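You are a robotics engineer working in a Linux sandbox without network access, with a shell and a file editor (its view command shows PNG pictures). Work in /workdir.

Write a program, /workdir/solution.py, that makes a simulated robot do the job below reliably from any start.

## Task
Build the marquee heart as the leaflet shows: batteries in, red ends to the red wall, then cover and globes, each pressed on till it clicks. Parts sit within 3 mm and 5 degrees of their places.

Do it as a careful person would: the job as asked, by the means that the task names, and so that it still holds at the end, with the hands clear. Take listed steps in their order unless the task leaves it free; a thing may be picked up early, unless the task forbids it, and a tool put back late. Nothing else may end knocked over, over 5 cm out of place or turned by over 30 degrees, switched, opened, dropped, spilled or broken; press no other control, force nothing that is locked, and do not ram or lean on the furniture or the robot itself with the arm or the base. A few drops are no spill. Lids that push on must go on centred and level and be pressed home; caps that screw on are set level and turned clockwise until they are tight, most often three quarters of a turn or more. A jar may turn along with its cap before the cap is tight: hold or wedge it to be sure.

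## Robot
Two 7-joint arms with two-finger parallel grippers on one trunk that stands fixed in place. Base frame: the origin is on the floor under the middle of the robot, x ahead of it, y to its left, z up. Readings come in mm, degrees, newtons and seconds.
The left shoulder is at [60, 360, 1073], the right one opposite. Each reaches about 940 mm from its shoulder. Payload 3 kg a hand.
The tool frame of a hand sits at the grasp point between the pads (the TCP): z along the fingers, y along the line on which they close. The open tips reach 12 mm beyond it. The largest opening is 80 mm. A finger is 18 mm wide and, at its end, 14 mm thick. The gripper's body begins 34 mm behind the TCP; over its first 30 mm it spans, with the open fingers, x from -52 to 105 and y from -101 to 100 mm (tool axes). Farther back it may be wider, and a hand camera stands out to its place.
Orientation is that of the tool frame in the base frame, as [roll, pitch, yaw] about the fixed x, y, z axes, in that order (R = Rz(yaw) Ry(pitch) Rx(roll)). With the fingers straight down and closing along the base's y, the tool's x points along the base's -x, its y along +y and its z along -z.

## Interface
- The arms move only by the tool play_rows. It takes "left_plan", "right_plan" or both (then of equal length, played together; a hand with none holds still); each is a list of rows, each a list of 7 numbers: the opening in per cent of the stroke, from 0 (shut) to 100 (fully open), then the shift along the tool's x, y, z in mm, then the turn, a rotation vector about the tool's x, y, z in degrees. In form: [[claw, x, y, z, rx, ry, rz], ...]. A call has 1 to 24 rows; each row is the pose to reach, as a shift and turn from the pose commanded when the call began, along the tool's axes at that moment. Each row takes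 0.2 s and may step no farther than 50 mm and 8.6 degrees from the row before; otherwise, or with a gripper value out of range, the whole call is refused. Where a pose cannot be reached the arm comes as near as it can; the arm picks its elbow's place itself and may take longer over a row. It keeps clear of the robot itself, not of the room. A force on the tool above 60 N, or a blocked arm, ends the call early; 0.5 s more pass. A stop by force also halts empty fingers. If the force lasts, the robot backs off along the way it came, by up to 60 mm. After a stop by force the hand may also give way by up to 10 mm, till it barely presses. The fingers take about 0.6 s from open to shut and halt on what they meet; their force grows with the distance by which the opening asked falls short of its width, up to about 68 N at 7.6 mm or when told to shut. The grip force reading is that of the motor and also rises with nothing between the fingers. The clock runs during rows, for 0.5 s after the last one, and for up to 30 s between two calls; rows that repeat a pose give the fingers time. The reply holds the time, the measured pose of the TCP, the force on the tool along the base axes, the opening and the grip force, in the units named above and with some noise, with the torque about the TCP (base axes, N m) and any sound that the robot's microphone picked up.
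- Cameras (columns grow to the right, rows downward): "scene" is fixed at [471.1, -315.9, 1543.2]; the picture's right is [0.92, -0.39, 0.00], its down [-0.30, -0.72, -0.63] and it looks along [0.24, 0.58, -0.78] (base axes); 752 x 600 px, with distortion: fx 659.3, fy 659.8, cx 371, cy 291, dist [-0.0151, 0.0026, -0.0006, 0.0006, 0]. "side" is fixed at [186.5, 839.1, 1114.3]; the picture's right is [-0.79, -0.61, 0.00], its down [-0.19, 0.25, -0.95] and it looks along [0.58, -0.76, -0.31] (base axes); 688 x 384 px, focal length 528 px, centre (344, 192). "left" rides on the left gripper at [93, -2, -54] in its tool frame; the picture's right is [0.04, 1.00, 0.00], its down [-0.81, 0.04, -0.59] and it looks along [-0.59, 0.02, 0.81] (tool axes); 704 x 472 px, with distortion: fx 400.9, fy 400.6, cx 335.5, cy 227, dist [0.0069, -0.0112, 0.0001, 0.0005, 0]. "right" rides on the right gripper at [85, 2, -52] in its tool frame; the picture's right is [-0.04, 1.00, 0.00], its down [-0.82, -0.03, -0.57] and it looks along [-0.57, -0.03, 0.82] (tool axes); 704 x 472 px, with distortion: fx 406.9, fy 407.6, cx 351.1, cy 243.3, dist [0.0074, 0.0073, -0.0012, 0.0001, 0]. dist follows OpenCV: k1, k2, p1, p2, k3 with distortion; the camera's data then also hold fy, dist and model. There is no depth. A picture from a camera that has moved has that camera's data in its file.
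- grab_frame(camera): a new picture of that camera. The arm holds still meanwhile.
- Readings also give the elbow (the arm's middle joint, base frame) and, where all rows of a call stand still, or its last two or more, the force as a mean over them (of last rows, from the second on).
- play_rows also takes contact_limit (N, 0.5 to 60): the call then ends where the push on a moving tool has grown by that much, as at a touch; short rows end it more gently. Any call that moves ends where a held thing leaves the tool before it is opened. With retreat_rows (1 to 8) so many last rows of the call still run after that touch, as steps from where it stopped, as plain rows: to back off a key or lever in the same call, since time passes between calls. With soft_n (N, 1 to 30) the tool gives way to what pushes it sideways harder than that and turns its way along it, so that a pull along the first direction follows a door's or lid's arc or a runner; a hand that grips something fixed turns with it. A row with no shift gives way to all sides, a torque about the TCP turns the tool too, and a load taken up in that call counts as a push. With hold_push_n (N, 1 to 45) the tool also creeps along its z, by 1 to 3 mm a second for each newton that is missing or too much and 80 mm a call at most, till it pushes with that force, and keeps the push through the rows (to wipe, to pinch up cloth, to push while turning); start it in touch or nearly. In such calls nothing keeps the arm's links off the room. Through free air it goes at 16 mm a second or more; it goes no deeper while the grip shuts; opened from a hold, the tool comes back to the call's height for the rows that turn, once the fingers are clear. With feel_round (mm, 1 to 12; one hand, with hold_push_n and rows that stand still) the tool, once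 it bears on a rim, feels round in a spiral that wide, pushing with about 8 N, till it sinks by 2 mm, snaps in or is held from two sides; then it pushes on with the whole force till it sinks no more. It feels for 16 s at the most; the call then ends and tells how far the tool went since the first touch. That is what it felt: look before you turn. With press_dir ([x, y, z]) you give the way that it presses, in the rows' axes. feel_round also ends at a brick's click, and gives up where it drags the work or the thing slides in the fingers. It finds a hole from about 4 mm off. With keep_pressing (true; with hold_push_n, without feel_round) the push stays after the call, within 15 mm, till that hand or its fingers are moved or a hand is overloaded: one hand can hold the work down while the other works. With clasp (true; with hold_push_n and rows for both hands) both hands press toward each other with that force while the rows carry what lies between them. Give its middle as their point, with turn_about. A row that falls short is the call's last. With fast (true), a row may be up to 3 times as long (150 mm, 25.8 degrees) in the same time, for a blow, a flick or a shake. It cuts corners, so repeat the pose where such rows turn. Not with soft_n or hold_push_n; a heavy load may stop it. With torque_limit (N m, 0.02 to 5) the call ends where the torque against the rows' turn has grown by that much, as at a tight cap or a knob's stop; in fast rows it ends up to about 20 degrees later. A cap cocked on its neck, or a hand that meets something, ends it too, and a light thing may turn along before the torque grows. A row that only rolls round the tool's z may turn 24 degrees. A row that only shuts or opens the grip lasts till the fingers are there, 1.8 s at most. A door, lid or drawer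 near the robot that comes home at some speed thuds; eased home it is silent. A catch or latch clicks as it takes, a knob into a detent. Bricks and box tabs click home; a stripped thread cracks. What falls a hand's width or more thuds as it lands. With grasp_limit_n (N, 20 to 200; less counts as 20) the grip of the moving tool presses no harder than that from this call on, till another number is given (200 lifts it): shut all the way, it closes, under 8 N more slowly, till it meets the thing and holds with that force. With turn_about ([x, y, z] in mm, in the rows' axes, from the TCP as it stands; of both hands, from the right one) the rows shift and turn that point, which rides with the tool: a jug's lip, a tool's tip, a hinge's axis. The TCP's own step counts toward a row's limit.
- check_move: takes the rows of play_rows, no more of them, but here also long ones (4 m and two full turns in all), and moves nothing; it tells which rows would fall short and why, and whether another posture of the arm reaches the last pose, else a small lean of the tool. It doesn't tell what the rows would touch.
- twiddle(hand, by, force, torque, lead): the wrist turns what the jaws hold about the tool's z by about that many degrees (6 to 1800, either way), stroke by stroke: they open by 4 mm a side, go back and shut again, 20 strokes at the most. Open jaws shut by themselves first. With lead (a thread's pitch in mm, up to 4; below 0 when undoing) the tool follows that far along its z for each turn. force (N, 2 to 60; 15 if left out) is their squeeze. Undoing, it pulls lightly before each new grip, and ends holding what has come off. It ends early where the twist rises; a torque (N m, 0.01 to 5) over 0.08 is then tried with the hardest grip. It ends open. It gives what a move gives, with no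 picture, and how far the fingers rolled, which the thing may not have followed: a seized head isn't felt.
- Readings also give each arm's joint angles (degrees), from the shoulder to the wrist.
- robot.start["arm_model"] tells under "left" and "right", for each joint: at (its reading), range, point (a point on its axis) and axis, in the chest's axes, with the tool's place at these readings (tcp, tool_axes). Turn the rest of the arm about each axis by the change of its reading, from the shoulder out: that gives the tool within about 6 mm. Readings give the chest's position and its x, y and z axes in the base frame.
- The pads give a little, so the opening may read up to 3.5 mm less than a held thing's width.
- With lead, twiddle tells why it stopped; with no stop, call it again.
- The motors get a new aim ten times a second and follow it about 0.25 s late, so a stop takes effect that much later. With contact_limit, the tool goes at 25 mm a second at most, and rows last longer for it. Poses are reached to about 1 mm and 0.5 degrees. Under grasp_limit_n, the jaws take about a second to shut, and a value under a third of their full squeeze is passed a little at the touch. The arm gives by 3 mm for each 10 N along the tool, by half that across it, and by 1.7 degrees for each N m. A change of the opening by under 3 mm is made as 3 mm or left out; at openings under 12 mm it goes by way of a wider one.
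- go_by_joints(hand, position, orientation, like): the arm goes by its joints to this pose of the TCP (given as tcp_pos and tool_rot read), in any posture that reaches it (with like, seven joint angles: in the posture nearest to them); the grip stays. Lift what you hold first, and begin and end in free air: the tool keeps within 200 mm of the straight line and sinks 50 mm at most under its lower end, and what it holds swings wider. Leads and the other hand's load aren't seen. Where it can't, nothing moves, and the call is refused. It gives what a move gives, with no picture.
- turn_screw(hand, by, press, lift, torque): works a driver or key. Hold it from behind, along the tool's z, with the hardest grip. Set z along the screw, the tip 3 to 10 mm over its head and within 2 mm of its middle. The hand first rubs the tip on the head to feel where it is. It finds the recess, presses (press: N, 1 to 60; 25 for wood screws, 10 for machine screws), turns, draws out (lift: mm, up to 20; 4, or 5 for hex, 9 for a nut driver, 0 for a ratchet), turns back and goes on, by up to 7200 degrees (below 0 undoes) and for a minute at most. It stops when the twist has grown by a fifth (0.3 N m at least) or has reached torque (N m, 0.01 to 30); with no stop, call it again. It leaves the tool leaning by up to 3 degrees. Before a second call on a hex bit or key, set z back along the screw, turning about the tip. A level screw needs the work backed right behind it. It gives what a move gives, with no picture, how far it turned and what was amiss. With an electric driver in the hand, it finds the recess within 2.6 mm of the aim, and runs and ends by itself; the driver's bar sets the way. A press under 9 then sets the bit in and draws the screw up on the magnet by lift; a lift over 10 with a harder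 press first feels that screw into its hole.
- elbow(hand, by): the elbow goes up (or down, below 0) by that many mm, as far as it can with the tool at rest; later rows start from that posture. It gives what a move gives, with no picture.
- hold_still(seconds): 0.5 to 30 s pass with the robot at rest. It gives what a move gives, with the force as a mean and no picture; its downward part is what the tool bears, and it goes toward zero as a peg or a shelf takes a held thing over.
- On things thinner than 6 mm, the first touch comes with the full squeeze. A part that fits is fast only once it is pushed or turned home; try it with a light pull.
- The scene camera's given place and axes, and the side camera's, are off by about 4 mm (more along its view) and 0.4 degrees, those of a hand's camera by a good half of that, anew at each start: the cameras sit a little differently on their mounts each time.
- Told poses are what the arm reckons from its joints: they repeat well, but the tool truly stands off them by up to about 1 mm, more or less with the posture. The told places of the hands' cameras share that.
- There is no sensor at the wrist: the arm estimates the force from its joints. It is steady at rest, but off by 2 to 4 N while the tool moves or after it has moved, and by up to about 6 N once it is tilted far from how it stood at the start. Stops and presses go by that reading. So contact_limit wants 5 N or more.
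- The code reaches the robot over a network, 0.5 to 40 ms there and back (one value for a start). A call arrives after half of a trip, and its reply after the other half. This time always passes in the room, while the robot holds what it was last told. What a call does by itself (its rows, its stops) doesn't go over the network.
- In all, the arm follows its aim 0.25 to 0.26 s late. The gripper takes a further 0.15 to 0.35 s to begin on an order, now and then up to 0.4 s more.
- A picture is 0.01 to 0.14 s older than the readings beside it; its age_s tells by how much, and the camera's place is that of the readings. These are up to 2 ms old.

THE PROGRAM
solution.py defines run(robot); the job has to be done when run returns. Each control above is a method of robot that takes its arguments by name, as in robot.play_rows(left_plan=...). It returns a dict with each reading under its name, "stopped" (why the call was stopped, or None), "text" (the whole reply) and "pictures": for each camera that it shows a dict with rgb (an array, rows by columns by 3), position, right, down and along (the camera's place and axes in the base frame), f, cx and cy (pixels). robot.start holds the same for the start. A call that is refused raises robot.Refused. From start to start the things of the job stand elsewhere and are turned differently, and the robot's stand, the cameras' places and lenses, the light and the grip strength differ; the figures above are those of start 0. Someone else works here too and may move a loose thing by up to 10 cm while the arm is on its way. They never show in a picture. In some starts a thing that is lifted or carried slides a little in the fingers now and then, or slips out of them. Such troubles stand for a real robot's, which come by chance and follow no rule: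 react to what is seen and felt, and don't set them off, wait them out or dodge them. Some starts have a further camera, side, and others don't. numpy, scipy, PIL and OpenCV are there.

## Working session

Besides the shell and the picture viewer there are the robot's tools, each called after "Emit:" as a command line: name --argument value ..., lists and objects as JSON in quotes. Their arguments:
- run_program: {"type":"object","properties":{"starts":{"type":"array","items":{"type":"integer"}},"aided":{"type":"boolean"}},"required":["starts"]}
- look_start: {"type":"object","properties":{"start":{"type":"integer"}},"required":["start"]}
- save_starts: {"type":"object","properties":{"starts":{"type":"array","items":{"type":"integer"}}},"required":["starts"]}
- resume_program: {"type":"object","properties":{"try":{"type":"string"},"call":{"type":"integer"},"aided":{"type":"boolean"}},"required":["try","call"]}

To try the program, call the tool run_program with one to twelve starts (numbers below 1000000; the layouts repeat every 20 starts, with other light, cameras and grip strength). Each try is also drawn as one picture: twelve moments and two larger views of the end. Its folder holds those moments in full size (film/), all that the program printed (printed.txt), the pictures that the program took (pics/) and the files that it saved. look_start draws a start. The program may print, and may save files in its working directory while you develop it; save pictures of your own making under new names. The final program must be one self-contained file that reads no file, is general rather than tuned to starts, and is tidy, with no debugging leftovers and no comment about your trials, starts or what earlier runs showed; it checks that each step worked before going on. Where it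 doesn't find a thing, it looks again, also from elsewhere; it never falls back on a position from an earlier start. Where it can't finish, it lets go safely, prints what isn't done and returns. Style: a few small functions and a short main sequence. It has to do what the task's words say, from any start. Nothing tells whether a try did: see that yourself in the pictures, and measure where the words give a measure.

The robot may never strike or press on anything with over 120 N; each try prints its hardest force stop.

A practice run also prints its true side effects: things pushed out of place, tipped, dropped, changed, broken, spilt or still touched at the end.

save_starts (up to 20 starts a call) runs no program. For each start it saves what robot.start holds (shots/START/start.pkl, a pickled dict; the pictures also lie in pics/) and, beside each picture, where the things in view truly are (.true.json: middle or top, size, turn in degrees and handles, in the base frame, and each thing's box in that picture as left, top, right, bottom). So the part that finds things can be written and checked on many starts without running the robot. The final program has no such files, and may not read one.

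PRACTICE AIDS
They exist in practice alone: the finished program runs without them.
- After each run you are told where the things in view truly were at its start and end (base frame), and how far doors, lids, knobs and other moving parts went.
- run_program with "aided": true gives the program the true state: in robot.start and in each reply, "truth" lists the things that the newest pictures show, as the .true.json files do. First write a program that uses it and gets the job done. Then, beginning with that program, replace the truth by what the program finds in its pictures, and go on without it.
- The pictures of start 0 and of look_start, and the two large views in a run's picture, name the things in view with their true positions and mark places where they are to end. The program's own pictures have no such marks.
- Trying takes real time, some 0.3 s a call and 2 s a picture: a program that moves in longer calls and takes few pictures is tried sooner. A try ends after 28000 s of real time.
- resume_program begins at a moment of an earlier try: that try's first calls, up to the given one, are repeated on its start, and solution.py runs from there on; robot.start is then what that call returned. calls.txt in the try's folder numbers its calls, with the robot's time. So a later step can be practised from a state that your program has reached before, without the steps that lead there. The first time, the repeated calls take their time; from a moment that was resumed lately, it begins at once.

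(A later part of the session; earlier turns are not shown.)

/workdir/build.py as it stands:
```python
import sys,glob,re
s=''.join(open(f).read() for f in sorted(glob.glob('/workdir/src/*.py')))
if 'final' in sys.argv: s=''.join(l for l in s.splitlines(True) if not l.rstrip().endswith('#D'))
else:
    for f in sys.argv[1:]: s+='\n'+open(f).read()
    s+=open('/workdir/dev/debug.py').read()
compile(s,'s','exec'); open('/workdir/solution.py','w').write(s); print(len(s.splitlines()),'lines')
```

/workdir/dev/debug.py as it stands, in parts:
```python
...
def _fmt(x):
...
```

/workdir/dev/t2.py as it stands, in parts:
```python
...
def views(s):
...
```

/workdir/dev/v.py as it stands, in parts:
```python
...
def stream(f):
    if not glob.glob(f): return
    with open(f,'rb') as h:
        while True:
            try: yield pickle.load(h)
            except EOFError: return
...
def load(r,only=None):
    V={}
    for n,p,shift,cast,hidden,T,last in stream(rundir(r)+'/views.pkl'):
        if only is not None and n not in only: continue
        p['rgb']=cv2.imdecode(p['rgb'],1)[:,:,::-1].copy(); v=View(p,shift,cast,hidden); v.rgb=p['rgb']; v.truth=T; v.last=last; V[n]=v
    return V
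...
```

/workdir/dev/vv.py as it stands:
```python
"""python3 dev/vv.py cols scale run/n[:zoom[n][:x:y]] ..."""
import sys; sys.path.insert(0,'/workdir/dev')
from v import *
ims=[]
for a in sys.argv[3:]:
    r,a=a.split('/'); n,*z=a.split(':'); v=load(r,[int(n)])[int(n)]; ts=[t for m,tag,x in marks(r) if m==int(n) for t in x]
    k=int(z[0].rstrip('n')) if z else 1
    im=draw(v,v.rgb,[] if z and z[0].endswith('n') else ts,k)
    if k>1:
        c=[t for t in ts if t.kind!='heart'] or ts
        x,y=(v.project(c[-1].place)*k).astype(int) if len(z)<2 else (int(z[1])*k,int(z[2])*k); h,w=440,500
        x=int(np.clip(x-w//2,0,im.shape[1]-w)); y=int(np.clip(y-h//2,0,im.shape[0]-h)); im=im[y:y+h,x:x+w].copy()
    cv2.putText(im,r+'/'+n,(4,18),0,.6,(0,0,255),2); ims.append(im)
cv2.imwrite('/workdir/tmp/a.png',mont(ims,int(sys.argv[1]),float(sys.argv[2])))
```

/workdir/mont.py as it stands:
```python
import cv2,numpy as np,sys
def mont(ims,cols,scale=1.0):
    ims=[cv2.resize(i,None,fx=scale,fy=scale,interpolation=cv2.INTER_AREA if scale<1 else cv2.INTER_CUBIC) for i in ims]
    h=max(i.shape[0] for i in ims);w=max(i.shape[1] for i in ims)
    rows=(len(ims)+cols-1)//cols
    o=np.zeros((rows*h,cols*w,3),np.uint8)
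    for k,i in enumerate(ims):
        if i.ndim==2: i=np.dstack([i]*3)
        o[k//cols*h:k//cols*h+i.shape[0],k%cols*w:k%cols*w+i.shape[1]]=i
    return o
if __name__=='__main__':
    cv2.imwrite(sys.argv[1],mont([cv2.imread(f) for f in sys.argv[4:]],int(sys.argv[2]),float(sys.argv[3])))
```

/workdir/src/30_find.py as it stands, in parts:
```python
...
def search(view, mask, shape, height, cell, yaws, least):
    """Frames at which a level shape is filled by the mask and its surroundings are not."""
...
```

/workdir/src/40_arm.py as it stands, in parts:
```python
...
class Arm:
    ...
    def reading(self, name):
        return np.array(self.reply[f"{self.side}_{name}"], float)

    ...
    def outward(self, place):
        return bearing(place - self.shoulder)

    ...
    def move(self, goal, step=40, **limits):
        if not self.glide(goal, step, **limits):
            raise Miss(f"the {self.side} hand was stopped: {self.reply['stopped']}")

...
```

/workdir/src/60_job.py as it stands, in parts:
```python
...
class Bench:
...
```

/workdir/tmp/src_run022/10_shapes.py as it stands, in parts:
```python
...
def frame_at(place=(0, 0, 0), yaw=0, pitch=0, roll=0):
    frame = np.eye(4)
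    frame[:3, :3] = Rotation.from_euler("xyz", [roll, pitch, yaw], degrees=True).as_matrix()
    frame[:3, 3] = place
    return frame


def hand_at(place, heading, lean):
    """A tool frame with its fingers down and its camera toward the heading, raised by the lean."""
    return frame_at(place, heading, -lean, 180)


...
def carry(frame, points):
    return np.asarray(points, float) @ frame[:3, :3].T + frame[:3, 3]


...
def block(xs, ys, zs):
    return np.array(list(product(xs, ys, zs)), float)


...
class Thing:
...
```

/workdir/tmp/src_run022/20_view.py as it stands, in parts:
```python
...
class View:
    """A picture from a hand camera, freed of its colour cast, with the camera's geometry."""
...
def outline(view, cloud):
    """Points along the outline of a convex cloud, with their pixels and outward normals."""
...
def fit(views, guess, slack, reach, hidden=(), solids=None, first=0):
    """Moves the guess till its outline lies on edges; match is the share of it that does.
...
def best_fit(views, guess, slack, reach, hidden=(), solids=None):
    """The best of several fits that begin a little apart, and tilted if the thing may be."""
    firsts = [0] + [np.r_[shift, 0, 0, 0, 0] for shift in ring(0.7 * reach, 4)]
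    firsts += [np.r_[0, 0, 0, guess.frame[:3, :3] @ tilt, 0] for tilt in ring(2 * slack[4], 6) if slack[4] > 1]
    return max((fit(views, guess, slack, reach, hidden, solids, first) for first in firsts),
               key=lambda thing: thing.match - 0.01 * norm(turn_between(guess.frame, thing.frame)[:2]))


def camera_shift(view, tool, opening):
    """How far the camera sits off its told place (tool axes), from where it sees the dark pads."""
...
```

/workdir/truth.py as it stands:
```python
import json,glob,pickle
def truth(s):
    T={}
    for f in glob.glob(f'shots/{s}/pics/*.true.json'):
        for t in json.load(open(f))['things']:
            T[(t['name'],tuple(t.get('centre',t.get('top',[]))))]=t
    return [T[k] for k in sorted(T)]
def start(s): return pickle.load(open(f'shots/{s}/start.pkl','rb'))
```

```bash
cd /workdir && cat dev/t1.py | head -40; grep -h "shift" runs/0{16,22,28,34}*/notes.txt | awk '{print}' | python3 -c "
import sys,re
for l in sys.stdin:
    g=[[float(x) for x in a.split()] for a in re.findall(r'\[([^]]*)\]',l)]
    if max(g[1])>0.8: print(l.strip())
"; grep -l shift runs/0{16,22,28,34}*/notes.txt | wc -l; python3 dev/vv.py 3 0.7 034_start242/4 034_start242/5 034_start242/6 034_start238/4 034_start238/5 034_start238/6
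```

```text
import sys,glob,pickle,time; sys.path.insert(0,'.')
exec(''.join(open(f).read() for f in sorted(glob.glob('src/[123]*.py'))))
from truth import truth,start
from mont import mont
np.set_printoptions(precision=1,suppress=True,linewidth=170)
def draw(v,rgb,things,k=1):
    im=cv2.resize(rgb[:,:,::-1],None,fx=k,fy=k,interpolation=cv2.INTER_CUBIC)
    e=cv2.resize((v.free-cv2.erode(v.free,np.ones((3,3)))),None,fx=k,fy=k)>.7; im[e]=(0,255,255)
    for t in things:
        for c in t.clouds():
            for p in outline(v,c)[1]: cv2.circle(im,tuple(np.rint((p+.5)*k-.5).astype(int)),0 if k==1 else 1,(255,0,0) if t.match>.5 else (0,0,255),-1)
        cv2.putText(im,f'{t.kind[:2]}{t.match:.2f}',tuple((v.project(t.place)*k).astype(int)),0,.45,(0,90,0),1)
    return im
if __name__=='__main__':
  if sys.argv[1]=='pads':
    D=[]
    for s in range(40):
        st=start(s)
        for h in ('left','right'):
            p=st['pictures'][h]; r=st[h+'_tool_rot']; tool=frame_at(st[h+'_tcp_pos'],r[2],r[1],r[0])
            d,m=camera_shift(View(p,0,colour_cast(p['rgb']),[]),tool,80); D.append([*d,m])
    D=np.array(D); np.set_printoptions(precision=2); print(D.mean(0),D.std(0),np.sort(D[:,3])[:10])
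    for s in range(40,50):
        L=pickle.load(open(f'runs/005_start{s}/log.pkl','rb'))
        for h in ('left','right'):
            D=[]
            for l in L:
                if l['side']!=h: continue
                tool=np.eye(4);tool[:3,:3]=l['rot'];tool[:3,3]=l['pos']
                d,m=camera_shift(View(l['pic'],0,np.ones(3),[]),tool,l['w']); D.append([*d,m])
            print(s,h,np.median(D,0),np.ptp(D,axis=0))
  else:
    ims=[]
    for s in map(int,sys.argv[1:]):
        L=pickle.load(open(f'runs/005_start{s}/log.pkl','rb')); T=truth(s%20)+truth(s%20+20)+[t for l in L for t in l['truth']]
        H=[t for t in T if t['name']=='marquee heart'][0]; sc=H['size'][0]/265
        heart=Thing('heart',frame_at(np.array(H['centre'])-[0,0,12.75*sc],H['yaw']),sc); cal={}
        for l in L:
            tool=np.eye(4);tool[:3,:3]=l['rot'];tool[:3,3]=l['pos']; p=l['pic']
            if l['side'] not in cal:
c8 t10 shift left [2.3 -0.94 0.48] [4.0 1.9 3.2] [1.02 1.00 1.03]
c14 t17 shift right [0.39 -0.48 1.36] [3.9 1.9 2.4] [0.98 1.00 0.93]
c14 t17 shift right [0.41 -0.61 1.25] [3.3 2.0 2.4] [0.98 1.00 0.93]
c14 t16 shift right [-1.17 -0.26 1.5] [3.6 2.0 2.6] [1.11 1.00 1.03]
c14 t18 shift right [-1.24 1.8 1.5] [3.7 2.3 3.2] [1.00 1.00 0.89]
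c14 t16 shift right [0.10 0.79 2.3] [4.3 4.6 3.1] [0.95 1.00 1.02]
c14 t17 shift right [4.6 4.5 -8.3] [2.3 1.6 1.20] [1.01 1.00 0.92]
c8 t10 shift left [1.7 1.43 -4.2] [0.33 0.43 0.98] [1.03 1.00 1.01]
c14 t16 shift right [-1.9 2.1 1.7] [2.6 2.6 3.0] [1.14 1.00 0.90]
c14 t18 shift right [0.08 2.1 4.8] [0.23 0.34 0.97] [1.01 1.00 0.94]
44
```

View /workdir/tmp/a.png

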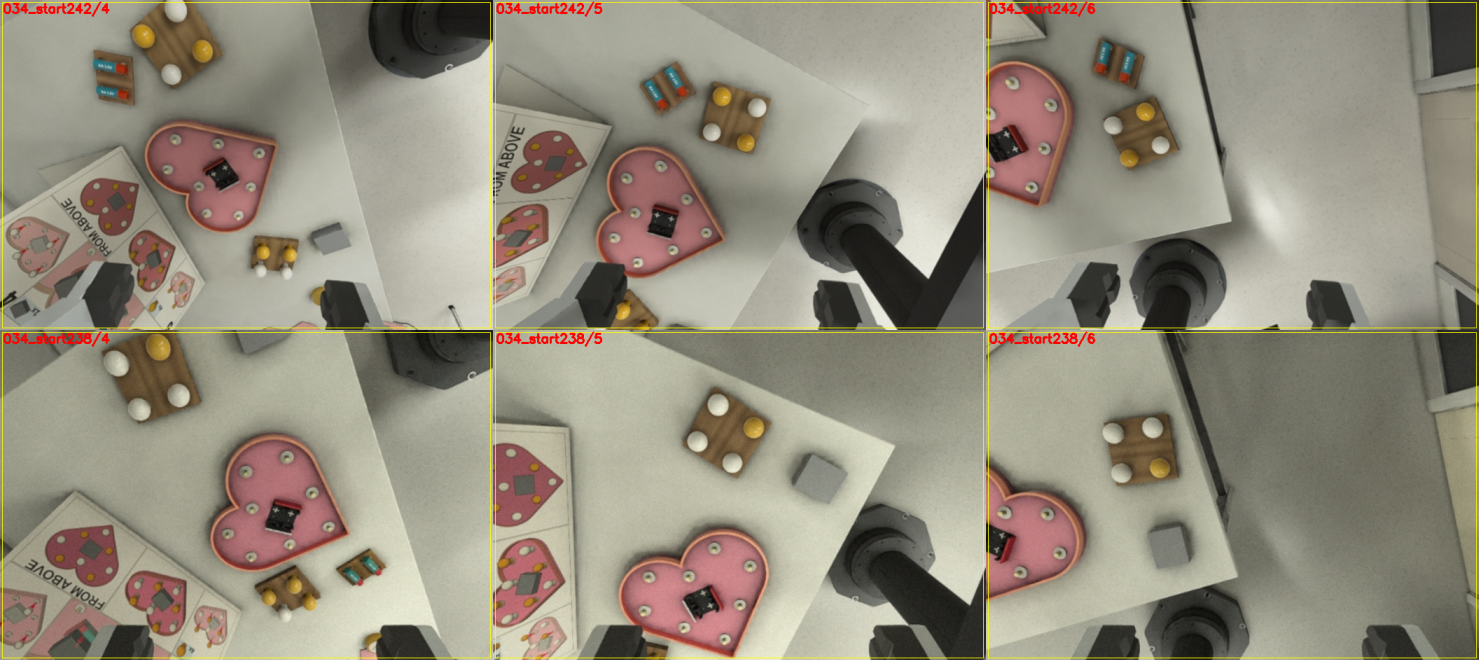

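```bash
cd /workdir && cat > dev/t20.py <<'E'
import sys; sys.path.insert(0,'/workdir/dev')
from v import *
np.set_printoptions(precision=2)
ims=[]
for a in sys.argv[1:]:
    r,n=a.split('/'); n=int(n); v=load(r,[n])[n]; side='left' if n<4 else 'right'
    tool=frame_at(v.last[side+'_tcp_pos'],*v.last[side+'_tool_rot'][::-1]); w=v.last[side+'_grip_width']
    d,m=camera_shift(v,tool,w); print(a,d,m,w,carry(inv(tool),v.place))
    pad = block((-9.2, 9.2), (0, 9.5), (-5, 9.55)) + (0, w / 2, 0)
    k=2; im=cv2.resize(np.clip((v.rgb[:,:,::-1]/255.)**.6*255,0,255).astype(np.uint8),None,fx=k,fy=k,interpolation=cv2.INTER_CUBIC)
    for sh,col in ((0,(0,0,255)),(d,(255,0,0))):
        for c in (pad,pad*(1,-1,1)):
            for p in outline(v,carry(tool,c-sh))[1]: cv2.circle(im,tuple(np.rint((p+.5)*k-.5).astype(int)),1,col,-1)
    ims.append(im[700:])
cv2.imwrite('/workdir/tmp/a.png',np.vstack(ims))
E
python3 dev/t20.py 034_start242/4 034_start242/5 034_start242/6 034_start238/5 034_start238/6
```

```text
034_start242/4 [ 2.6   3.28 -7.3 ] 0.9142857142857143 80.0 [ 95.    -0.19 -54.03]
034_start242/5 [ 4.63  4.51 -8.34] 0.8913043478260869 80.0 [ 95.09  -0.22 -54.24]
034_start242/6 [ 4.85  4.9  -8.49] 0.8913043478260869 80.0 [ 94.9   -0.38 -54.27]
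034_start238/5 [-1.11  1.81  1.53] 0.8771929824561403 79.9 [ 93.28  -4.31 -54.26]
034_start238/6 [-1.24  2.11  1.33] 0.9642857142857143 79.9 [ 93.38  -4.46 -53.95]
```

View /workdir/tmp/a.png

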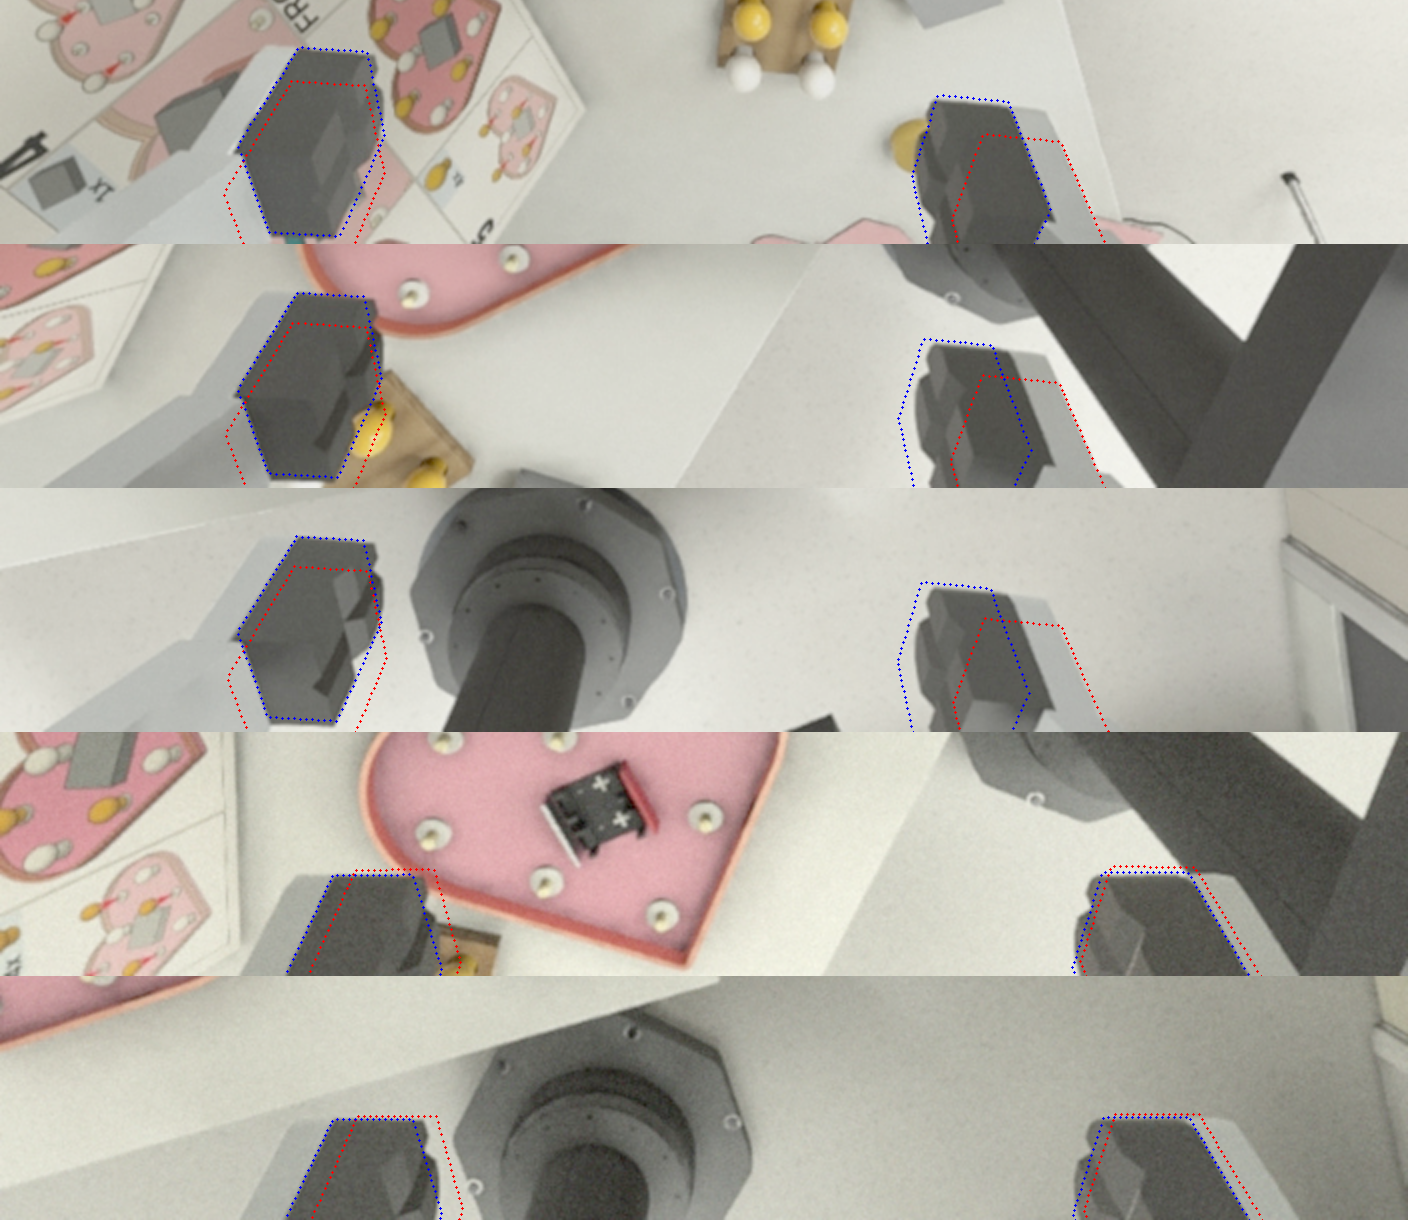

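Emit:
save_starts --starts '[242,238,239]'

```text
shots/242: start.pkl, pics/000_scene.true.json, pics/000_right.true.json, pics/000_left.true.json, pics/000_side.true.json
shots/238: start.pkl, pics/000_scene.true.json, pics/000_right.true.json, pics/000_left.true.json, pics/000_side.true.json
shots/239: start.pkl, pics/000_scene.true.json, pics/000_right.true.json, pics/000_left.true.json, pics/000_side.true.json
```

```bash
cd /workdir && cat truth.py; sed -n '/^c5[0-9] /p;/^c6[0-9] /p;/^c7[0-5] /p' runs/034_start242/moves.txt | cut -c1-220
```

```text
import json,glob,pickle
def truth(s):
    T={}
    for f in glob.glob(f'shots/{s}/pics/*.true.json'):
        for t in json.load(open(f))['things']:
            T[(t['name'],tuple(t.get('centre',t.get('top',[]))))]=t
    return [T[k] for k in sorted(T)]
def start(s): return pickle.load(open(f'shots/{s}/start.pkl','rb'))
c50 t71.8 r 7 [24.4 -0.26 0.09 -50.0 0.00 0.00 0.00]  -> [771.3 -225.2 826.1] [-180.0 0.30 -93.0] [-0.70 -0.50 -0.60] 19.5 j7 -84.2  
c51 t73.4 r 2 [0.00 -0.12 0.00 -23.8 0.00 0.00 0.00]  -> [771.4 -225.2 849.7] [179.9 0.20 -93.0] [-1.20 -2.8 -1.5] 0.00 j7 -83.9  
c52 t74.1 r 1 [0.00 -0.12 2.0 -0.15 0.09 0.20 -3.0]  -> [769.3 -224.3 849.7] [180.0 -0.20 -90.1] [0.60 -2.9 -0.70] 0.00 j7 -86.0  
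c53 t75.2 r 2 [0.00 0.59 -0.08 23.7 0.00 -0.20 -0.10]  -> [769.6 -225.8 826.6] [179.9 0.20 -90.2] [-0.10 -1.8 -0.80] 0.00 j7 -86.5  
c55 t76.4 r 2 [0.00 -0.04 -1.07 28.0 0.10 0.20 -0.20]  -> [770.5 -225.4 798.5] [-180.0 -0.30 -89.7] [-0.10 -0.80 0.10] 0.00 j7 -86.7  
c56 t78.1 r 6 [0.00 0.21 -0.12 11.9 -0.00 -0.30 0.30] {'contact_limit': 10} -> [770.6 -225.9 787.4] [179.9 0.20 -90.2] [-1.20 -0.60 2.3] 0.00 j7 -86.6  
c57 t79.1 r 2 [0.00 0.29 1.44 4.7 -0.27 0.05 0.00]  -> [770.6 -225.9 787.2] [-179.9 0.20 -90.2] [-1.9 -0.80 8.7] 0.00 j7 -86.6  
c58 t80.2 r 3 [0.00 0.29 1.45 4.9 -0.27 0.05 0.00]  -> [770.6 -225.9 787.2] [-179.7 0.30 -90.2] [-0.50 -0.80 16.2] 0.00 j7 -87.5  
c59 t81.1 r 2 [0.00 0.30 1.46 4.7 -0.27 0.05 0.00]  -> [770.7 -226.0 786.4] [-179.7 0.50 -90.2] [1.30 -1.5 22.4] 0.00 j7 -87.7  
c60 t82.2 r 3 [0.00 0.32 1.47 5.5 -0.27 0.05 0.00]  -> [770.1 -225.5 782.1] [180.0 0.10 -90.3] [4.2 -0.30 24.1] 0.00 j7 -87.3  snap
c61 t84.2 r 7 [0.00 -0.99 -4.9 -16.0 0.94 -0.18 -0.00]  -> [769.6 -225.7 782.3] [179.7 0.20 -90.3] [-0.60 -0.70 0.80] 0.00 j7 -87.2  
c62 t85.7 r 5 [0.00 -0.12 0.18 -35.0 0.00 0.00 0.00]  -> [769.8 -225.8 817.5] [179.7 0.20 -90.3] [-0.80 0.60 0.20] 0.00 j7 -86.7  
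c63 t86.7 r 2 [100.0 -0.11 0.17 -32.9 0.00 0.00 0.00]  -> [769.6 -225.4 849.5] [179.8 0.20 -90.3] [0.40 -0.20 0.20] 80.0 j7 -86.2  
c64 t91.0 r 19 [100.0 219.5 -40.4 -1.8 0.33 -0.14 136.1]  -> [810.1 -445.3 851.1] [179.9 0.00 133.8] [-0.20 -0.30 1.00] 80.0 j7 23.9  
c65 t91.7 r 1 [100.0 1.02 -0.76 3.4 0.10 -0.00 0.22]  -> [808.5 -444.8 848.4] [-180.0 0.00 133.8] [0.20 -0.40 0.00] 80.0 j7 23.8  
c67 t93.3 r 3 [100.0 3.8 -1.33 52.8 -0.00 0.00 0.02]  -> [805.3 -442.9 795.6] [179.9 0.00 133.8] [0.60 0.60 0.50] 80.0 j7 23.4  
c69 t94.9 r 1 [27.3 0.00 -0.00 0.00 0.00 0.00 0.00]  -> [805.3 -442.8 795.5] [179.9 0.00 133.4] [0.40 0.70 -0.30] 21.5 j7 23.8  
c70 t96.7 r 6 [27.3 0.51 -0.40 27.5 0.10 0.00 -0.41] {'contact_limit': 12} -> [804.4 -443.1 767.6] [180.0 -0.10 133.9] [-0.50 -1.00 0.00] 21.5 j7 22.6  
c71 t97.4 r 1 [27.3 0.10 0.51 -0.42 -0.00 -0.10 0.09]  -> [804.4 -443.1 767.8] [180.0 0.00 133.9] [-0.40 -1.10 -0.10] 21.5 j7 22.6  
c72 t98.1 r 1 [27.3 0.10 0.51 -0.22 -0.00 0.00 0.09]  -> [804.4 -443.1 767.8] [180.0 0.00 133.9] [-0.40 -1.10 -0.10] 21.5 j7 22.6  
c73 t98.9 r 1 [27.3 0.10 0.51 -0.22 -0.00 0.00 0.09]  -> [805.2 -441.8 768.8] [180.0 0.00 133.9] [-1.10 -1.6 -0.30] 21.5 j7 22.8  
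c74 t99.8 r 1 [0.00 -0.00 0.00 0.00 0.00 0.00 0.00]  -> [806.5 -441.7 774.3] [-179.9 0.50 133.9] [-1.6 -0.40 8.3] 0.00 j7 23.1  
c75 t101.3 r 1 [27.3 0.00 -0.00 0.00 0.00 0.00 0.00]  -> [806.5 -441.8 773.5] [-179.9 0.50 133.9] [-2.3 -1.00 -0.60] 22.0 j7 23.1  
```

```bash
cd /workdir && python3 -c "
from truth import *
for s in (242,238,239):
    for t in truth(s):
        if 'globe' not in t['name']: print(s,t['name'],t.get('centre',t.get('top')),t.get('size'),t.get('yaw'))
"; sed -n '/^c1[4-9] /p;/^c2[0-9] /p' runs/034_start242/moves.txt | cut -c1-220
```

```text
242 battery [778.0, -476.0, 755.0] [49.0, 14.0, 14.0] 134.0
242 battery [807.0, -447.0, 755.0] [49.0, 14.0, 14.0] 134.0
242 battery cover [661.0, 55.0, 752.0] [65.0, 57.0, 23.0] 174.0
242 battery rest [793.0, -461.0, 748.0] [59.0, 78.0, 15.0] 134.0
242 pink mailer right front ear [716.0, 567.0, 742.0] None None
242 pink mailer right inner wall [702.0, 444.0, 742.0] None None
242 pink mailer right wall top [731.0, 466.0, 742.0] None None
238 battery [638.0, 45.0, 756.0] [49.0, 14.0, 14.0] 93.0
238 battery [679.0, 47.0, 756.0] [49.0, 14.0, 14.0] 93.0
238 battery cover [544.0, -409.0, 753.0] [65.0, 57.0, 23.0] 162.0
238 battery rest [659.0, 46.0, 749.0] [59.0, 78.0, 15.0] -87.0
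238 marquee heart [697.0, -155.0, 754.0] [274.0, 240.0, 26.0] -146.0
238 sugar tin [749.0, 273.0, 750.0] [54.0, 54.0, 18.0] -151.0
239 battery [641.0, 141.0, 753.0] [49.0, 14.0, 14.0] -104.0
239 battery [680.0, 131.0, 753.0] [49.0, 14.0, 14.0] -104.0
239 battery cover [671.0, -286.0, 749.0] [64.0, 56.0, 23.0] 103.0
239 battery rest [660.0, 136.0, 746.0] [58.0, 77.0, 15.0] -104.0
239 marquee heart [794.0, -49.0, 751.0] [271.0, 237.0, 26.0] -129.0
c15 t20.4 l 10 [100.0 -50.7 368.2 -39.0 -13.3 12.5 26.6]  -> [691.7 211.4 1149.0] [-179.7 -33.0 0.40] [1.40 0.40 -0.30] 80.0 j7 -153.7  
c17 t24.4 l 10 [100.0 -118.8 -349.8 -52.6 12.9 -12.8 -26.5]  -> [562.0 558.5 1128.7] [179.9 -19.7 29.7] [0.60 0.70 -0.40] 80.0 j7 -168.0  
c18 t26.9 r 10 [100.0 -51.7 -367.4 -39.1 13.3 12.5 -26.9]  -> [690.0 -209.7 1149.5] [179.7 -32.5 0.30] [-2.5 -0.90 0.00] 80.0 j7 -155.2  
c20 t29.7 r 7 [100.0 -43.6 87.2 220.8 5.9 -4.5 -9.6]  -> [773.1 -297.0 941.5] [-179.9 -28.3 11.3] [-0.70 0.50 2.0] 80.0 j7 -184.4  
c22 t31.1 r 4 [100.0 -2.0 -159.6 0.70 -0.03 -0.30 -0.12]  -> [740.5 -142.3 939.4] [179.9 -28.2 11.1] [-0.60 0.00 -0.20] 80.0 j7 -160.7  
c24 t38.7 r 20 [100.0 -34.6 184.4 35.0 -46.0 -8.2 124.1]  -> [763.3 -324.8 891.7] [179.6 -12.4 -120.6] [-1.10 -0.10 -0.20] 80.0 j7 -59.9  
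c25 t42.6 r 16 [100.0 108.7 -89.8 60.8 -11.2 -9.0 105.6]  -> [779.1 -473.2 855.4] [180.0 0.00 133.1] [0.10 -1.30 -0.40] 80.0 j7 19.5  
c26 t43.4 r 1 [100.0 -0.15 0.43 7.7 0.00 0.00 -0.18]  -> [779.8 -473.5 847.8] [-180.0 0.00 133.2] [0.30 -0.30 0.20] 80.0 j7 19.4  
c28 t45.0 r 3 [100.0 6.1 -0.98 47.4 0.00 0.00 -0.25]  -> [775.1 -469.2 800.5] [180.0 0.00 133.7] [0.70 -1.5 0.60] 80.0 j7 18.3  
```

```bash
cd /workdir && cat > dev/t21.py <<'E'
import sys,glob,re
import numpy as np
for d in sorted(glob.glob('/workdir/runs/01[46]*')+glob.glob('/workdir/runs/022*')+glob.glob('/workdir/runs/028*')+glob.glob('/workdir/runs/034*')):
    try: T=open(d+'/notes.txt').read()
    except: continue
    m=re.search(r'measured heart\[(\S+) (\S+) (\S+)\].* s(\S+)',T)
    if not m: continue
    z=[float(x) for x in re.findall(r'heart heart\[\S+ \S+ (\S+)\]',T)]
    print(d[-12:],m[3],m[4],'near-far %.1f'%(np.median(z)-float(m[3])),'sd %.1f'%np.std(z),end=' | ')
    print(re.findall(r'shift \w+ (\[[^]]*\])',T))
E
python3 dev/t21.py; python3 dev/v.py 034_start242 2 1 9 10
```

```text
014_start200 745.9 1.000 near-far -0.7 sd 0.5 | ['[1.11 1.41 -1.02]', '[2.3 -0.39 0.32]']
014_start201 746.6 1.032 near-far -1.6 sd 0.2 | ['[-2.3 -1.30 1.7]', '[-0.62 -0.42 -5.1]']
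014_start202 741.3 1.027 near-far -0.5 sd 0.5 | ['[-1.47 1.31 -1.00]', '[0.42 0.14 -1.11]']
014_start203 748.9 1.041 near-far -0.8 sd 0.7 | ['[-2.0 2.5 2.3]', '[-0.47 2.6 -1.29]']
014_start204 730.3 1.002 near-far 0.1 sd 0.5 | ['[1.30 -1.13 3.2]', '[3.5 -0.95 -5.1]']
014_start205 736.3 1.035 near-far -0.0 sd 0.4 | ['[2.7 1.6 -3.6]', '[0.80 2.1 -1.9]']
014_start206 743.5 1.020 near-far -0.9 sd 0.3 | ['[0.11 -0.56 -2.8]', '[3.4 -0.67 -0.97]']
014_start207 734.7 1.026 near-far -1.0 sd 0.5 | ['[-2.1 -0.53 1.9]', '[3.0 -0.06 -0.60]']
014_start208 738.5 1.042 near-far -0.1 sd 0.6 | ['[0.18 2.4 0.24]', '[2.5 -4.6 -4.9]']
014_start209 729.0 1.011 near-far 1.2 sd 0.5 | ['[0.74 0.42 0.13]', '[1.5 0.15 3.1]']
014_start210 747.4 1.032 near-far -0.6 sd 0.2 | ['[-0.24 1.35 -3.2]', '[-0.31 0.05 -1.5]']
014_start211 739.3 0.992 near-far 0.0 sd 0.3 | ['[-0.42 -0.57 -0.34]', '[0.04 -1.9 -1.37]']
016_start212 733.7 1.051 near-far -0.8 sd 0.4 | ['[-0.87 0.43 1.26]', '[-1.09 0.26 0.90]']
016_start213 735.1 0.985 near-far -0.1 sd 0.3 | ['[0.72 1.19 0.49]', '[2.0 -0.09 -3.1]']
016_start214 741.1 0.979 near-far -1.4 sd 0.5 | ['[2.5 1.39 0.20]', '[1.8 0.77 -3.0]']
016_start215 749.3 1.046 near-far -0.3 sd 0.3 | ['[2.3 -0.94 0.48]', '[-1.49 3.0 2.3]']
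016_start216 737.1 0.997 near-far 0.2 sd 0.6 | ['[-0.71 -0.11 1.7]', '[3.3 -0.57 -3.0]']
016_start217 737.9 1.035 near-far 0.3 sd 0.3 | ['[-2.0 0.45 3.5]', '[-0.41 0.29 2.4]']
016_start218 742.0 1.032 near-far -0.4 sd 0.4 | ['[0.96 2.1 -0.56]', '[-0.87 -2.1 -0.05]']
016_start219 738.7 1.020 near-far -0.1 sd 0.3 | ['[0.83 0.27 1.8]', '[0.39 -0.48 1.36]']
016_start220 745.0 1.002 near-far -0.2 sd 0.3 | ['[0.53 -1.39 -0.21]', '[0.05 -0.48 -1.8]']
016_start221 746.7 1.026 near-far -1.3 sd 0.9 | ['[3.5 -0.44 -1.7]', '[-0.59 -0.76 1.8]']
016_start222 742.2 1.029 near-far -0.6 sd 0.3 | ['[0.91 1.34 -0.84]', '[-0.03 1.5 -0.96]']
016_start223 748.6 1.038 near-far -0.6 sd 0.3 | ['[0.26 3.5 4.7]', '[1.7 1.08 -0.21]']
022_start204 730.6 1.000 near-far 0.0 sd 0.4 | ['[1.19 -1.20 3.0]', '[3.6 -0.88 -4.9]']
022_start214 742.1 0.975 near-far -1.8 sd 0.5 | ['[2.3 1.24 0.25]', '[1.8 0.99 -3.0]']
022_start216 737.4 0.997 near-far -0.4 sd 0.4 | ['[-0.76 -0.08 1.8]', '[3.5 -0.55 -2.9]']
022_start219 738.1 1.024 near-far 0.0 sd 0.3 | ['[0.71 0.37 1.6]', '[0.41 -0.61 1.25]']
022_start224 730.8 0.995 near-far -0.4 sd 0.7 | ['[0.40 1.21 3.3]', '[-0.77 1.8 0.10]']
022_start225 737.2 1.028 near-far -0.6 sd 1.0 | ['[1.08 1.37 -2.5]', '[-1.17 -0.26 1.5]']
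022_start226 743.7 1.020 near-far -0.8 sd 0.7 | ['[1.8 -4.4 0.38]', '[2.8 2.5 -1.5]']
022_start227 733.5 1.027 near-far -0.3 sd 0.8 | ['[1.08 -0.91 -0.73]', '[3.1 0.74 -3.3]']
028_start118 741.9 1.032 near-far -0.4 sd 0.3 | ['[-2.2 0.68 -1.9]', '[-0.60 -0.88 0.35]']
028_start201 745.8 1.034 near-far -0.2 sd 0.5 | ['[-2.3 -1.27 1.8]', '[-0.73 -0.52 -5.0]']
028_start204 730.3 1.001 near-far 0.3 sd 0.4 | ['[1.41 -1.16 3.0]', '[3.5 -0.93 -5.0]']
028_start228 739.7 1.040 near-far -1.2 sd 0.6 | ['[-0.49 1.40 -4.3]', '[3.2 0.55 -4.7]']
028_start229 732.3 0.998 near-far -0.4 sd 0.3 | ['[3.6 -1.8 -4.8]', '[0.84 1.05 -3.8]']
028_start230 749.0 1.022 near-far -1.0 sd 0.7 | ['[-0.52 -2.8 -0.57]', '[1.7 3.7 1.8]']
028_start231 738.9 0.996 near-far 0.0 sd 0.4 | ['[-2.2 -0.89 -0.49]', '[3.0 0.46 -3.8]']
028_start232 732.0 1.058 near-far 0.6 sd 0.6 | ['[-2.6 -0.24 -0.92]', '[1.9 -1.6 -2.7]']
028_start233 736.3 0.984 near-far -0.8 sd 0.3 | ['[0.86 0.62 0.75]', '[1.06 2.8 -3.7]']
028_start234 741.4 0.974 near-far -1.2 sd 0.5 | ['[-2.4 -4.7 2.3]', '[-3.9 1.5 1.08]']
028_start235 750.9 1.047 near-far -0.9 sd 0.5 | ['[0.55 1.05 -1.5]', '[0.70 -1.9 0.83]']
028_start236 737.5 0.994 near-far -0.8 sd 0.3 | ['[1.5 -1.21 0.31]', '[0.88 -1.29 1.28]']
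034_start237 739.1 1.034 near-far -0.2 sd 0.6 | ['[0.80 -0.30 0.62]', '[5.4 -1.45 -6.6]']
034_start238 743.3 1.027 near-far -1.3 sd 0.2 | ['[-0.73 2.5 -2.2]', '[-1.24 1.8 1.5]']
034_start239 734.7 1.022 near-far 1.1 sd 2.2 | ['[-0.75 0.94 1.28]', '[0.10 0.79 2.3]']
034_start240 746.3 0.999 near-far -1.0 sd 0.4 | ['[2.1 -0.40 -2.5]', '[2.4 0.73 -2.5]']
034_start241 745.6 1.031 near-far -0.6 sd 0.3 | ['[1.38 0.20 -0.02]', '[1.6 1.6 -2.9]']
034_start242 750.0 1.011 near-far -4.3 sd 0.6 | ['[2.6 -2.2 -3.6]', '[4.6 4.5 -8.3]']
034_start243 748.4 1.037 near-far -0.4 sd 0.7 | ['[0.49 -2.2 0.16]', '[0.77 -0.09 -2.3]']
034_start244 730.8 1.000 near-far 0.0 sd 0.5 | ['[1.7 1.43 -4.2]', '[-1.7 0.90 -0.84]']
034_start245 738.5 1.026 near-far -0.9 sd 0.2 | ['[1.15 1.49 -3.5]', '[-1.9 2.1 1.7]']
034_start246 744.3 1.022 near-far -1.7 sd 0.8 | ['[-4.2 -1.02 4.3]', '[-1.07 1.8 1.22]']
034_start247 735.1 1.021 near-far -1.0 sd 0.3 | ['[-0.82 2.1 0.41]', '[-3.0 -1.15 1.31]']
034_start248 738.7 1.042 near-far -0.1 sd 0.5 | ['[0.66 0.76 -3.1]', '[0.08 2.1 4.8]']
```

View /workdir/tmp/a.png

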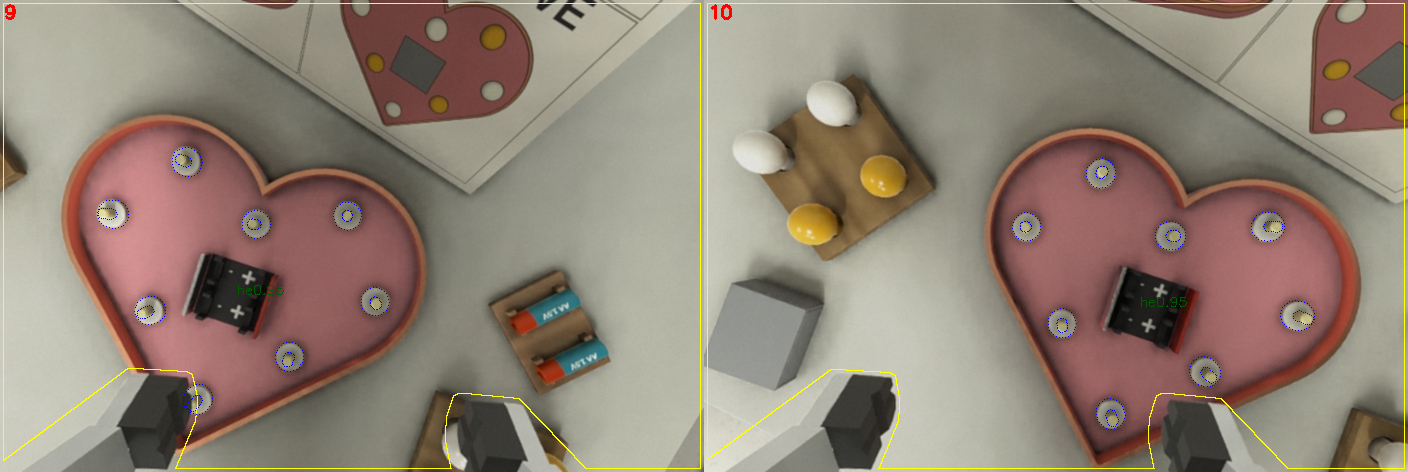

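```bash
cd /workdir && cat > dev/t22.py <<'E'
import sys,re; sys.path.insert(0,'/workdir/dev')
from v import *
np.set_printoptions(precision=2)
true={}
for s in range(20):
    T=truth(s)+truth(s+20)
    H=[t for t in T if t['name']=='marquee heart']
    if H: true[s]=H[0]['size'][0]/265
print(true)
for d in sorted(glob.glob('/workdir/runs/016*')+glob.glob('/workdir/runs/022*')+glob.glob('/workdir/runs/028*')+glob.glob('/workdir/runs/034*')):
    T=open(d+'/notes.txt').read(); s=int(d.split('start')[1])
    m=re.search(r'measured heart.* s(\S+).*#(\d+) #(\d+)',T); ns=int(m[2]),int(m[3])
    P={n:(p,last) for n,p,shift,cast,hidden,TT,last in stream(d+'/views.pkl') if n in ns}
    side='left' if P[ns[0]][0]['position'][1]>0 else 'right'
    side=min(('left','right'),key=lambda h:norm(np.array(P[ns[0]][1][h+'_tcp_pos'])-P[ns[0]][0]['position']))
    rel=[carry(inv(frame_at(P[n][1][side+'_tcp_pos'],*P[n][1][side+'_tool_rot'][::-1])),P[n][0]['position']) for n in ns]
    print(s,side,'err%% %.1f'%(100*(float(m[1])/true.get(s%20,np.nan)-1)),[P[n][0].get('age_s') for n in ns],rel[1]-rel[0])
E
python3 dev/t22.py
```

```text
{0: 1.0037735849056604, 1: 1.0339622641509434, 3: 1.0415094339622641, 4: 1.0, 5: 1.030188679245283, 6: 1.0226415094339623, 7: 1.030188679245283, 8: 1.0415094339622641, 9: 1.0037735849056604, 10: 1.0339622641509434, 11: 0.9924528301886792, 12: 1.0528301886792453, 13: 0.9849056603773585, 14: 0.9811320754716981, 15: 1.049056603773585, 16: 1.0, 17: 1.0339622641509434, 18: 1.0339622641509434, 19: 1.0226415094339623}
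212 right err% -0.2 [0.024, 0.039] [-0.21  0.22 -0.05]
213 right err% 0.0 [0.035, 0.055] [ 0.31 -0.1  -0.26]
214 right err% -0.2 [0.041, 0.016] [-0.09  0.28  0.15]
215 left err% -0.3 [0.032, 0.03] [-0.24  0.35 -0.01]
216 right err% -0.3 [0.021, 0.016] [-0.65 -0.27 -0.02]
217 right err% 0.1 [0.04, 0.04] [ 0.31 -0.03 -0.06]
218 right err% -0.2 [0.023, 0.05] [-0.13  0.08 -0.39]
219 right err% -0.3 [0.028, 0.028] [ 0.06  0.26 -0.31]
220 left err% -0.2 [0.026, 0.029] [-0.23  0.44  0.09]
221 left err% -0.8 [0.13, 0.116] [0.53 0.25 0.05]
222 right err% nan [0.022, 0.038] [-0.07 -0.08 -0.19]
223 left err% -0.3 [0.018, 0.033] [0.05 0.34 0.08]
204 right err% 0.0 [0.105, 0.1] [-0.01 -0.25 -0.11]
214 right err% -0.6 [0.04, 0.038] [-0.04  0.4  -0.15]
216 right err% -0.3 [0.038, 0.03] [ 0.06  0.08 -0.08]
219 right err% 0.1 [0.042, 0.025] [-0.07 -0.47  0.3 ]
224 right err% -0.5 [0.033, 0.03] [ 0.13 -0.13 -0.32]
225 right err% -0.2 [0.045, 0.032] [-0.06  0.24  0.34]
226 left err% -0.3 [0.108, 0.108] [-0.16  0.    0.13]
227 left err% -0.3 [0.034, 0.051] [-0.16 -0.01  0.15]
118 right err% -0.2 [0.031, 0.041] [-0.12 -0.24 -0.02]
201 left err% 0.0 [0.029, 0.038] [-0.17 -0.17 -0.26]
204 right err% 0.1 [0.074, 0.089] [ 0.23 -0.24  0.23]
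228 left err% -0.1 [0.122, 0.107] [-0.16  0.1   0.09]
229 left err% -0.6 [0.021, 0.029] [0.11 0.11 0.19]
230 right err% -1.2 [0.106, 0.109] [-0.26  0.23  0.17]
231 right err% 0.4 [0.094, 0.123] [ 0.26 -0.51 -0.55]
232 right err% 0.5 [0.129, 0.104] [ 0.11 -0.05 -0.62]
233 right err% -0.1 [0.034, 0.051] [ 0.   -0.    0.05]
234 right err% -0.7 [0.109, 0.109] [ 0.04  0.05 -0.17]
235 left err% -0.2 [0.047, 0.042] [-0.15  0.19 -0.07]
236 right err% -0.6 [0.029, 0.026] [-0.16  0.49  0.25]
237 right err% 0.0 [0.065, 0.084] [-0.17  0.03  0.19]
238 right err% -0.7 [0.092, 0.103] [-0.19  0.24  0.09]
239 right err% -0.1 [0.025, 0.026] [ 0.21  0.   -0.13]
240 left err% -0.5 [0.076, 0.086] [ 0.07  0.22 -0.5 ]
241 left err% -0.3 [0.05, 0.025] [0.21 0.24 0.03]
242 right err% nan [0.106, 0.103] [0.05 0.44 0.02]
243 left err% -0.4 [0.103, 0.084] [-0.07  0.   -0.04]
244 right err% 0.0 [0.091, 0.103] [-0.04  0.06 -0.13]
245 right err% -0.4 [0.029, 0.037] [ 0.14  0.22 -0.15]
246 left err% -0.1 [0.097, 0.093] [0.12 0.08 0.19]
247 left err% -0.9 [0.026, 0.046] [ 0.09  0.17 -0.09]
248 left err% 0.0 [0.039, 0.03] [ 0.07 -0.08  0.26]
```

```bash
cd /workdir && sed -n 18,25p runs/034_start242/calls.txt | cut -c1-200; cat > dev/m10.py <<'E'

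def run(robot):
    b = Bench(robot); A = b.arms[1]; A.shift, A.cast = np.array([2.6, 3.28, -7.3]), np.array([1.01, 1, .92])
    heart = Thing("heart", frame_at((757, -219, 745), -93.2), 1.035)
    V = []
    for aside in (80, -80, 80):
        A.move(hand_at(heart.place + (0, 0, 190), A.outward(heart.place), 28) @ frame_at((0, aside, 0)))
        row = []
        for k in range(3):
            r = robot.grab_frame(camera='right')
            if not V and not k: print([k for k in r])
            row.append(View(r['pictures']['right'], A.tool[:3, :3] @ A.shift, A.cast, []))
            print(r['pictures']['right']['age_s'], A.reading('joint angles'), A.reading('tool_rot'))
            A.reply = robot.hold_still(seconds=.5)
        V.append(row)
    for row in V:
        for v in row:
            h = fit([v], best_fit([v], heart, (20, 20, 30, 0, 0, 5, 0), 12), (20, 20, 30, 0, 0, 5, 0), 2); print(_fmt(h))
    for k in range(3):
        for a, c in ((0, 1), (1, 2)):
            h = best_fit([V[a][k]], heart, (20, 20, 30, 0, 0, 5, 0), 12)
            for reach in (8, 2): h = fit([V[a][k], V[c][k]], h, (20, 20, 30, 0, 0, 5, 0.1), reach)
            print(k, _fmt(h))
E
python3 build.py dev/m10.py
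```

```text
18 26.9 s play_rows
19 26.9 s grab_frame
20 29.7 s play_rows
21 29.7 s grab_frame
22 31.1 s play_rows
23 31.1 s grab_frame
24 38.7 s play_rows
25 42.6 s play_rows
1129 lines
```

Emit:
resume_program --try "034_start242" --call 19

```text
start 242: the program ran to its end; ended at 42 s after 21 calls; force stops 0; side effects: none; picture: runs/036_start242/film.png
truly, at the start (base frame, mm): battery middle [807.0, -447.0, 755.0], turned 134.0 degrees; battery middle [778.0, -476.0, 755.0], turned 134.0 degrees; battery cover middle [661.0, 55.0, 752.0], turned 174.0 degrees; white globe middle [793.0, 76.0, 766.0], turned -89.0 degrees; white globe middle [702.0, -412.0, 766.0], turned 117.0 degrees; white globe middle [839.0, 36.0, 766.0], turned 146.0 degrees; white globe middle [638.0, -469.0, 766.0], turned 64.0 degrees; gold globe middle [641.0, -408.0, 766.0], turned -120.0 degrees; gold globe middle [800.0, -10.0, 766.0], turned 109.0 degrees; gold globe middle [698.0, -472.0, 766.0], turned -48.0 degrees; gold globe middle [754.0, 30.0, 766.0], turned 30.0 degrees; globe holder middle [670.0, -440.0, 746.0], turned -94.0 degrees; pink mailer right front ear middle [716.0, 567.0, 742.0], turned to -0.0 degrees (shut 90.0, open 0.0); battery rest middle [793.0, -461.0, 748.0], turned 134.0 degrees; pink mailer right inner wall middle [702.0, 444.0, 742.0], turned to 0.0 degrees (shut 90.0, open 0.0); pink mailer right wall top middle [731.0, 466.0, 742.0], turned to 0.0 degrees (shut 90.0, open 0.0)
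truly, at the end (base frame, mm): battery middle [807.0, -447.0, 755.0], turned 134.0 degrees; battery middle [778.0, -476.0, 755.0], turned 134.0 degrees; battery cover middle [661.0, 55.0, 752.0], turned 174.0 degrees; white globe middle [793.0, 76.0, 766.0], turned -89.0 degrees; white globe middle [702.0, -412.0, 766.0], turned 117.0 degrees; white globe middle [839.0, 36.0, 766.0], turned 146.0 degrees; white globe middle [638.0, -469.0, 766.0], turned 64.0 degrees; gold globe middle [641.0, -408.0, 766.0], turned -120.0 degrees; gold globe middle [800.0, -10.0, 766.0], turned 109.0 degrees; gold globe middle [698.0, -472.0, 766.0], turned -48.0 degrees; gold globe middle [754.0, 30.0, 766.0], turned 30.0 degrees; marquee heart middle [753.0, -219.0, 753.0], turned -93.0 degrees; battery rest middle [793.0, -461.0, 748.0], turned 134.0 degrees; globe holder middle [670.0, -440.0, 746.0], turned -94.0 degrees; leaflet middle [1034.0, -204.0, 873.0], turned -108.0 degrees; globe holder middle [797.0, 33.0, 746.0], turned -130.0 degrees
truly, parts that move: pink mailer right front ear turns from 90 (shut) to 0 (open) degrees: -0 at the start, -0 to -0 on the way, -0 at the end; pink mailer right inner wall turns from 90 (shut) to 0 (open) degrees: 0 at the start, 0 to 0 on the way, 0 at the end; pink mailer right wall top turns from 90 (shut) to 0 (open) degrees: 0 at the start, 0 to 0 on the way, 0 at the end; pink mailer right outer wall turns from 90 (shut) to 0 (open) degrees: -0 at the start, -0 to -0 on the way, -0 at the end; pink mailer right back ear turns from 90 (shut) to 0 (open) degrees: 0 at the start, 0 to 0 on the way, 0 at the end
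['stopped', 'text', 'taken', 'pictures']
0.08 [  -6.4   29.6   11.5  109.4   -5.7   13.5 -183.8] [-180.   -28.3   11.2]
0.089 [  -6.2   29.6   11.3  109.5   -5.8   13.4 -183.6] [-180.   -28.3   11.1]
0.087 [  -6.2   29.6   11.3  109.5   -5.8   13.4 -183.6] [-180.   -28.3   11.1]
0.108 [  14.7   28.9    2.5  109.3  -15.3   14.1 -160.9] [180.  -28.3  11.4]
0.106 [  14.1   28.9    3.2  109.2  -14.9   14.8 -161.5] [-179.8  -27.8   11.4]
0.104 [  14.2   28.9    3.2  109.2  -14.8   14.7 -161.5] [-179.8  -27.8   11.4]
0.101 [  -8.1   29.8   13.2  109.5   -7.    13.6 -183.5] [-179.8  -28.3   11.6]
0.1 [  -7.9   29.8   13.   109.5   -7.1   13.5 -183.3] [-179.9  -28.3   11.6]
0.098 [  -7.9   29.8   13.   109.5   -7.1   13.5 -183.3] [-179.9  -28.3   11.6]
heart[754.4 -217.3 742.2] y-93.2 m0.92 s1.035
heart[754.1 -218.0 741.0] y-93.2 m0.92 s1.035
heart[754.2 -218.1 740.8] y-93.2 m0.93 s1.035
heart[753.4 -219.6 740.2] y-93.2 m0.97 s1.035
heart[753.4 -219.2 740.1] y-93.3 m0.99 s1.035
heart[753.5 -219.2 740.0] y-93.3 m0.98 s1.035
heart[753.8 -217.3 741.0] y-93.2 m0.91 s1.035
heart[753.9 -218.2 740.8] y-93.2 m0.90 s1.035
heart[754.0 -218.2 740.8] y-93.2 m0.92 s1.035
0 heart[754.4 -218.1 744.8] y-93.2 m0.85 s1.021
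0 heart[754.4 -218.2 744.5] y-93.2 m0.94 s1.021
1 heart[754.1 -218.4 742.6] y-93.3 m0.93 s1.028
1 heart[754.0 -218.6 742.2] y-93.3 m0.95 s1.029
2 heart[754.1 -218.4 742.3] y-93.3 m0.94 s1.029
2 heart[754.0 -218.5 742.1] y-93.3 m0.94 s1.029
```

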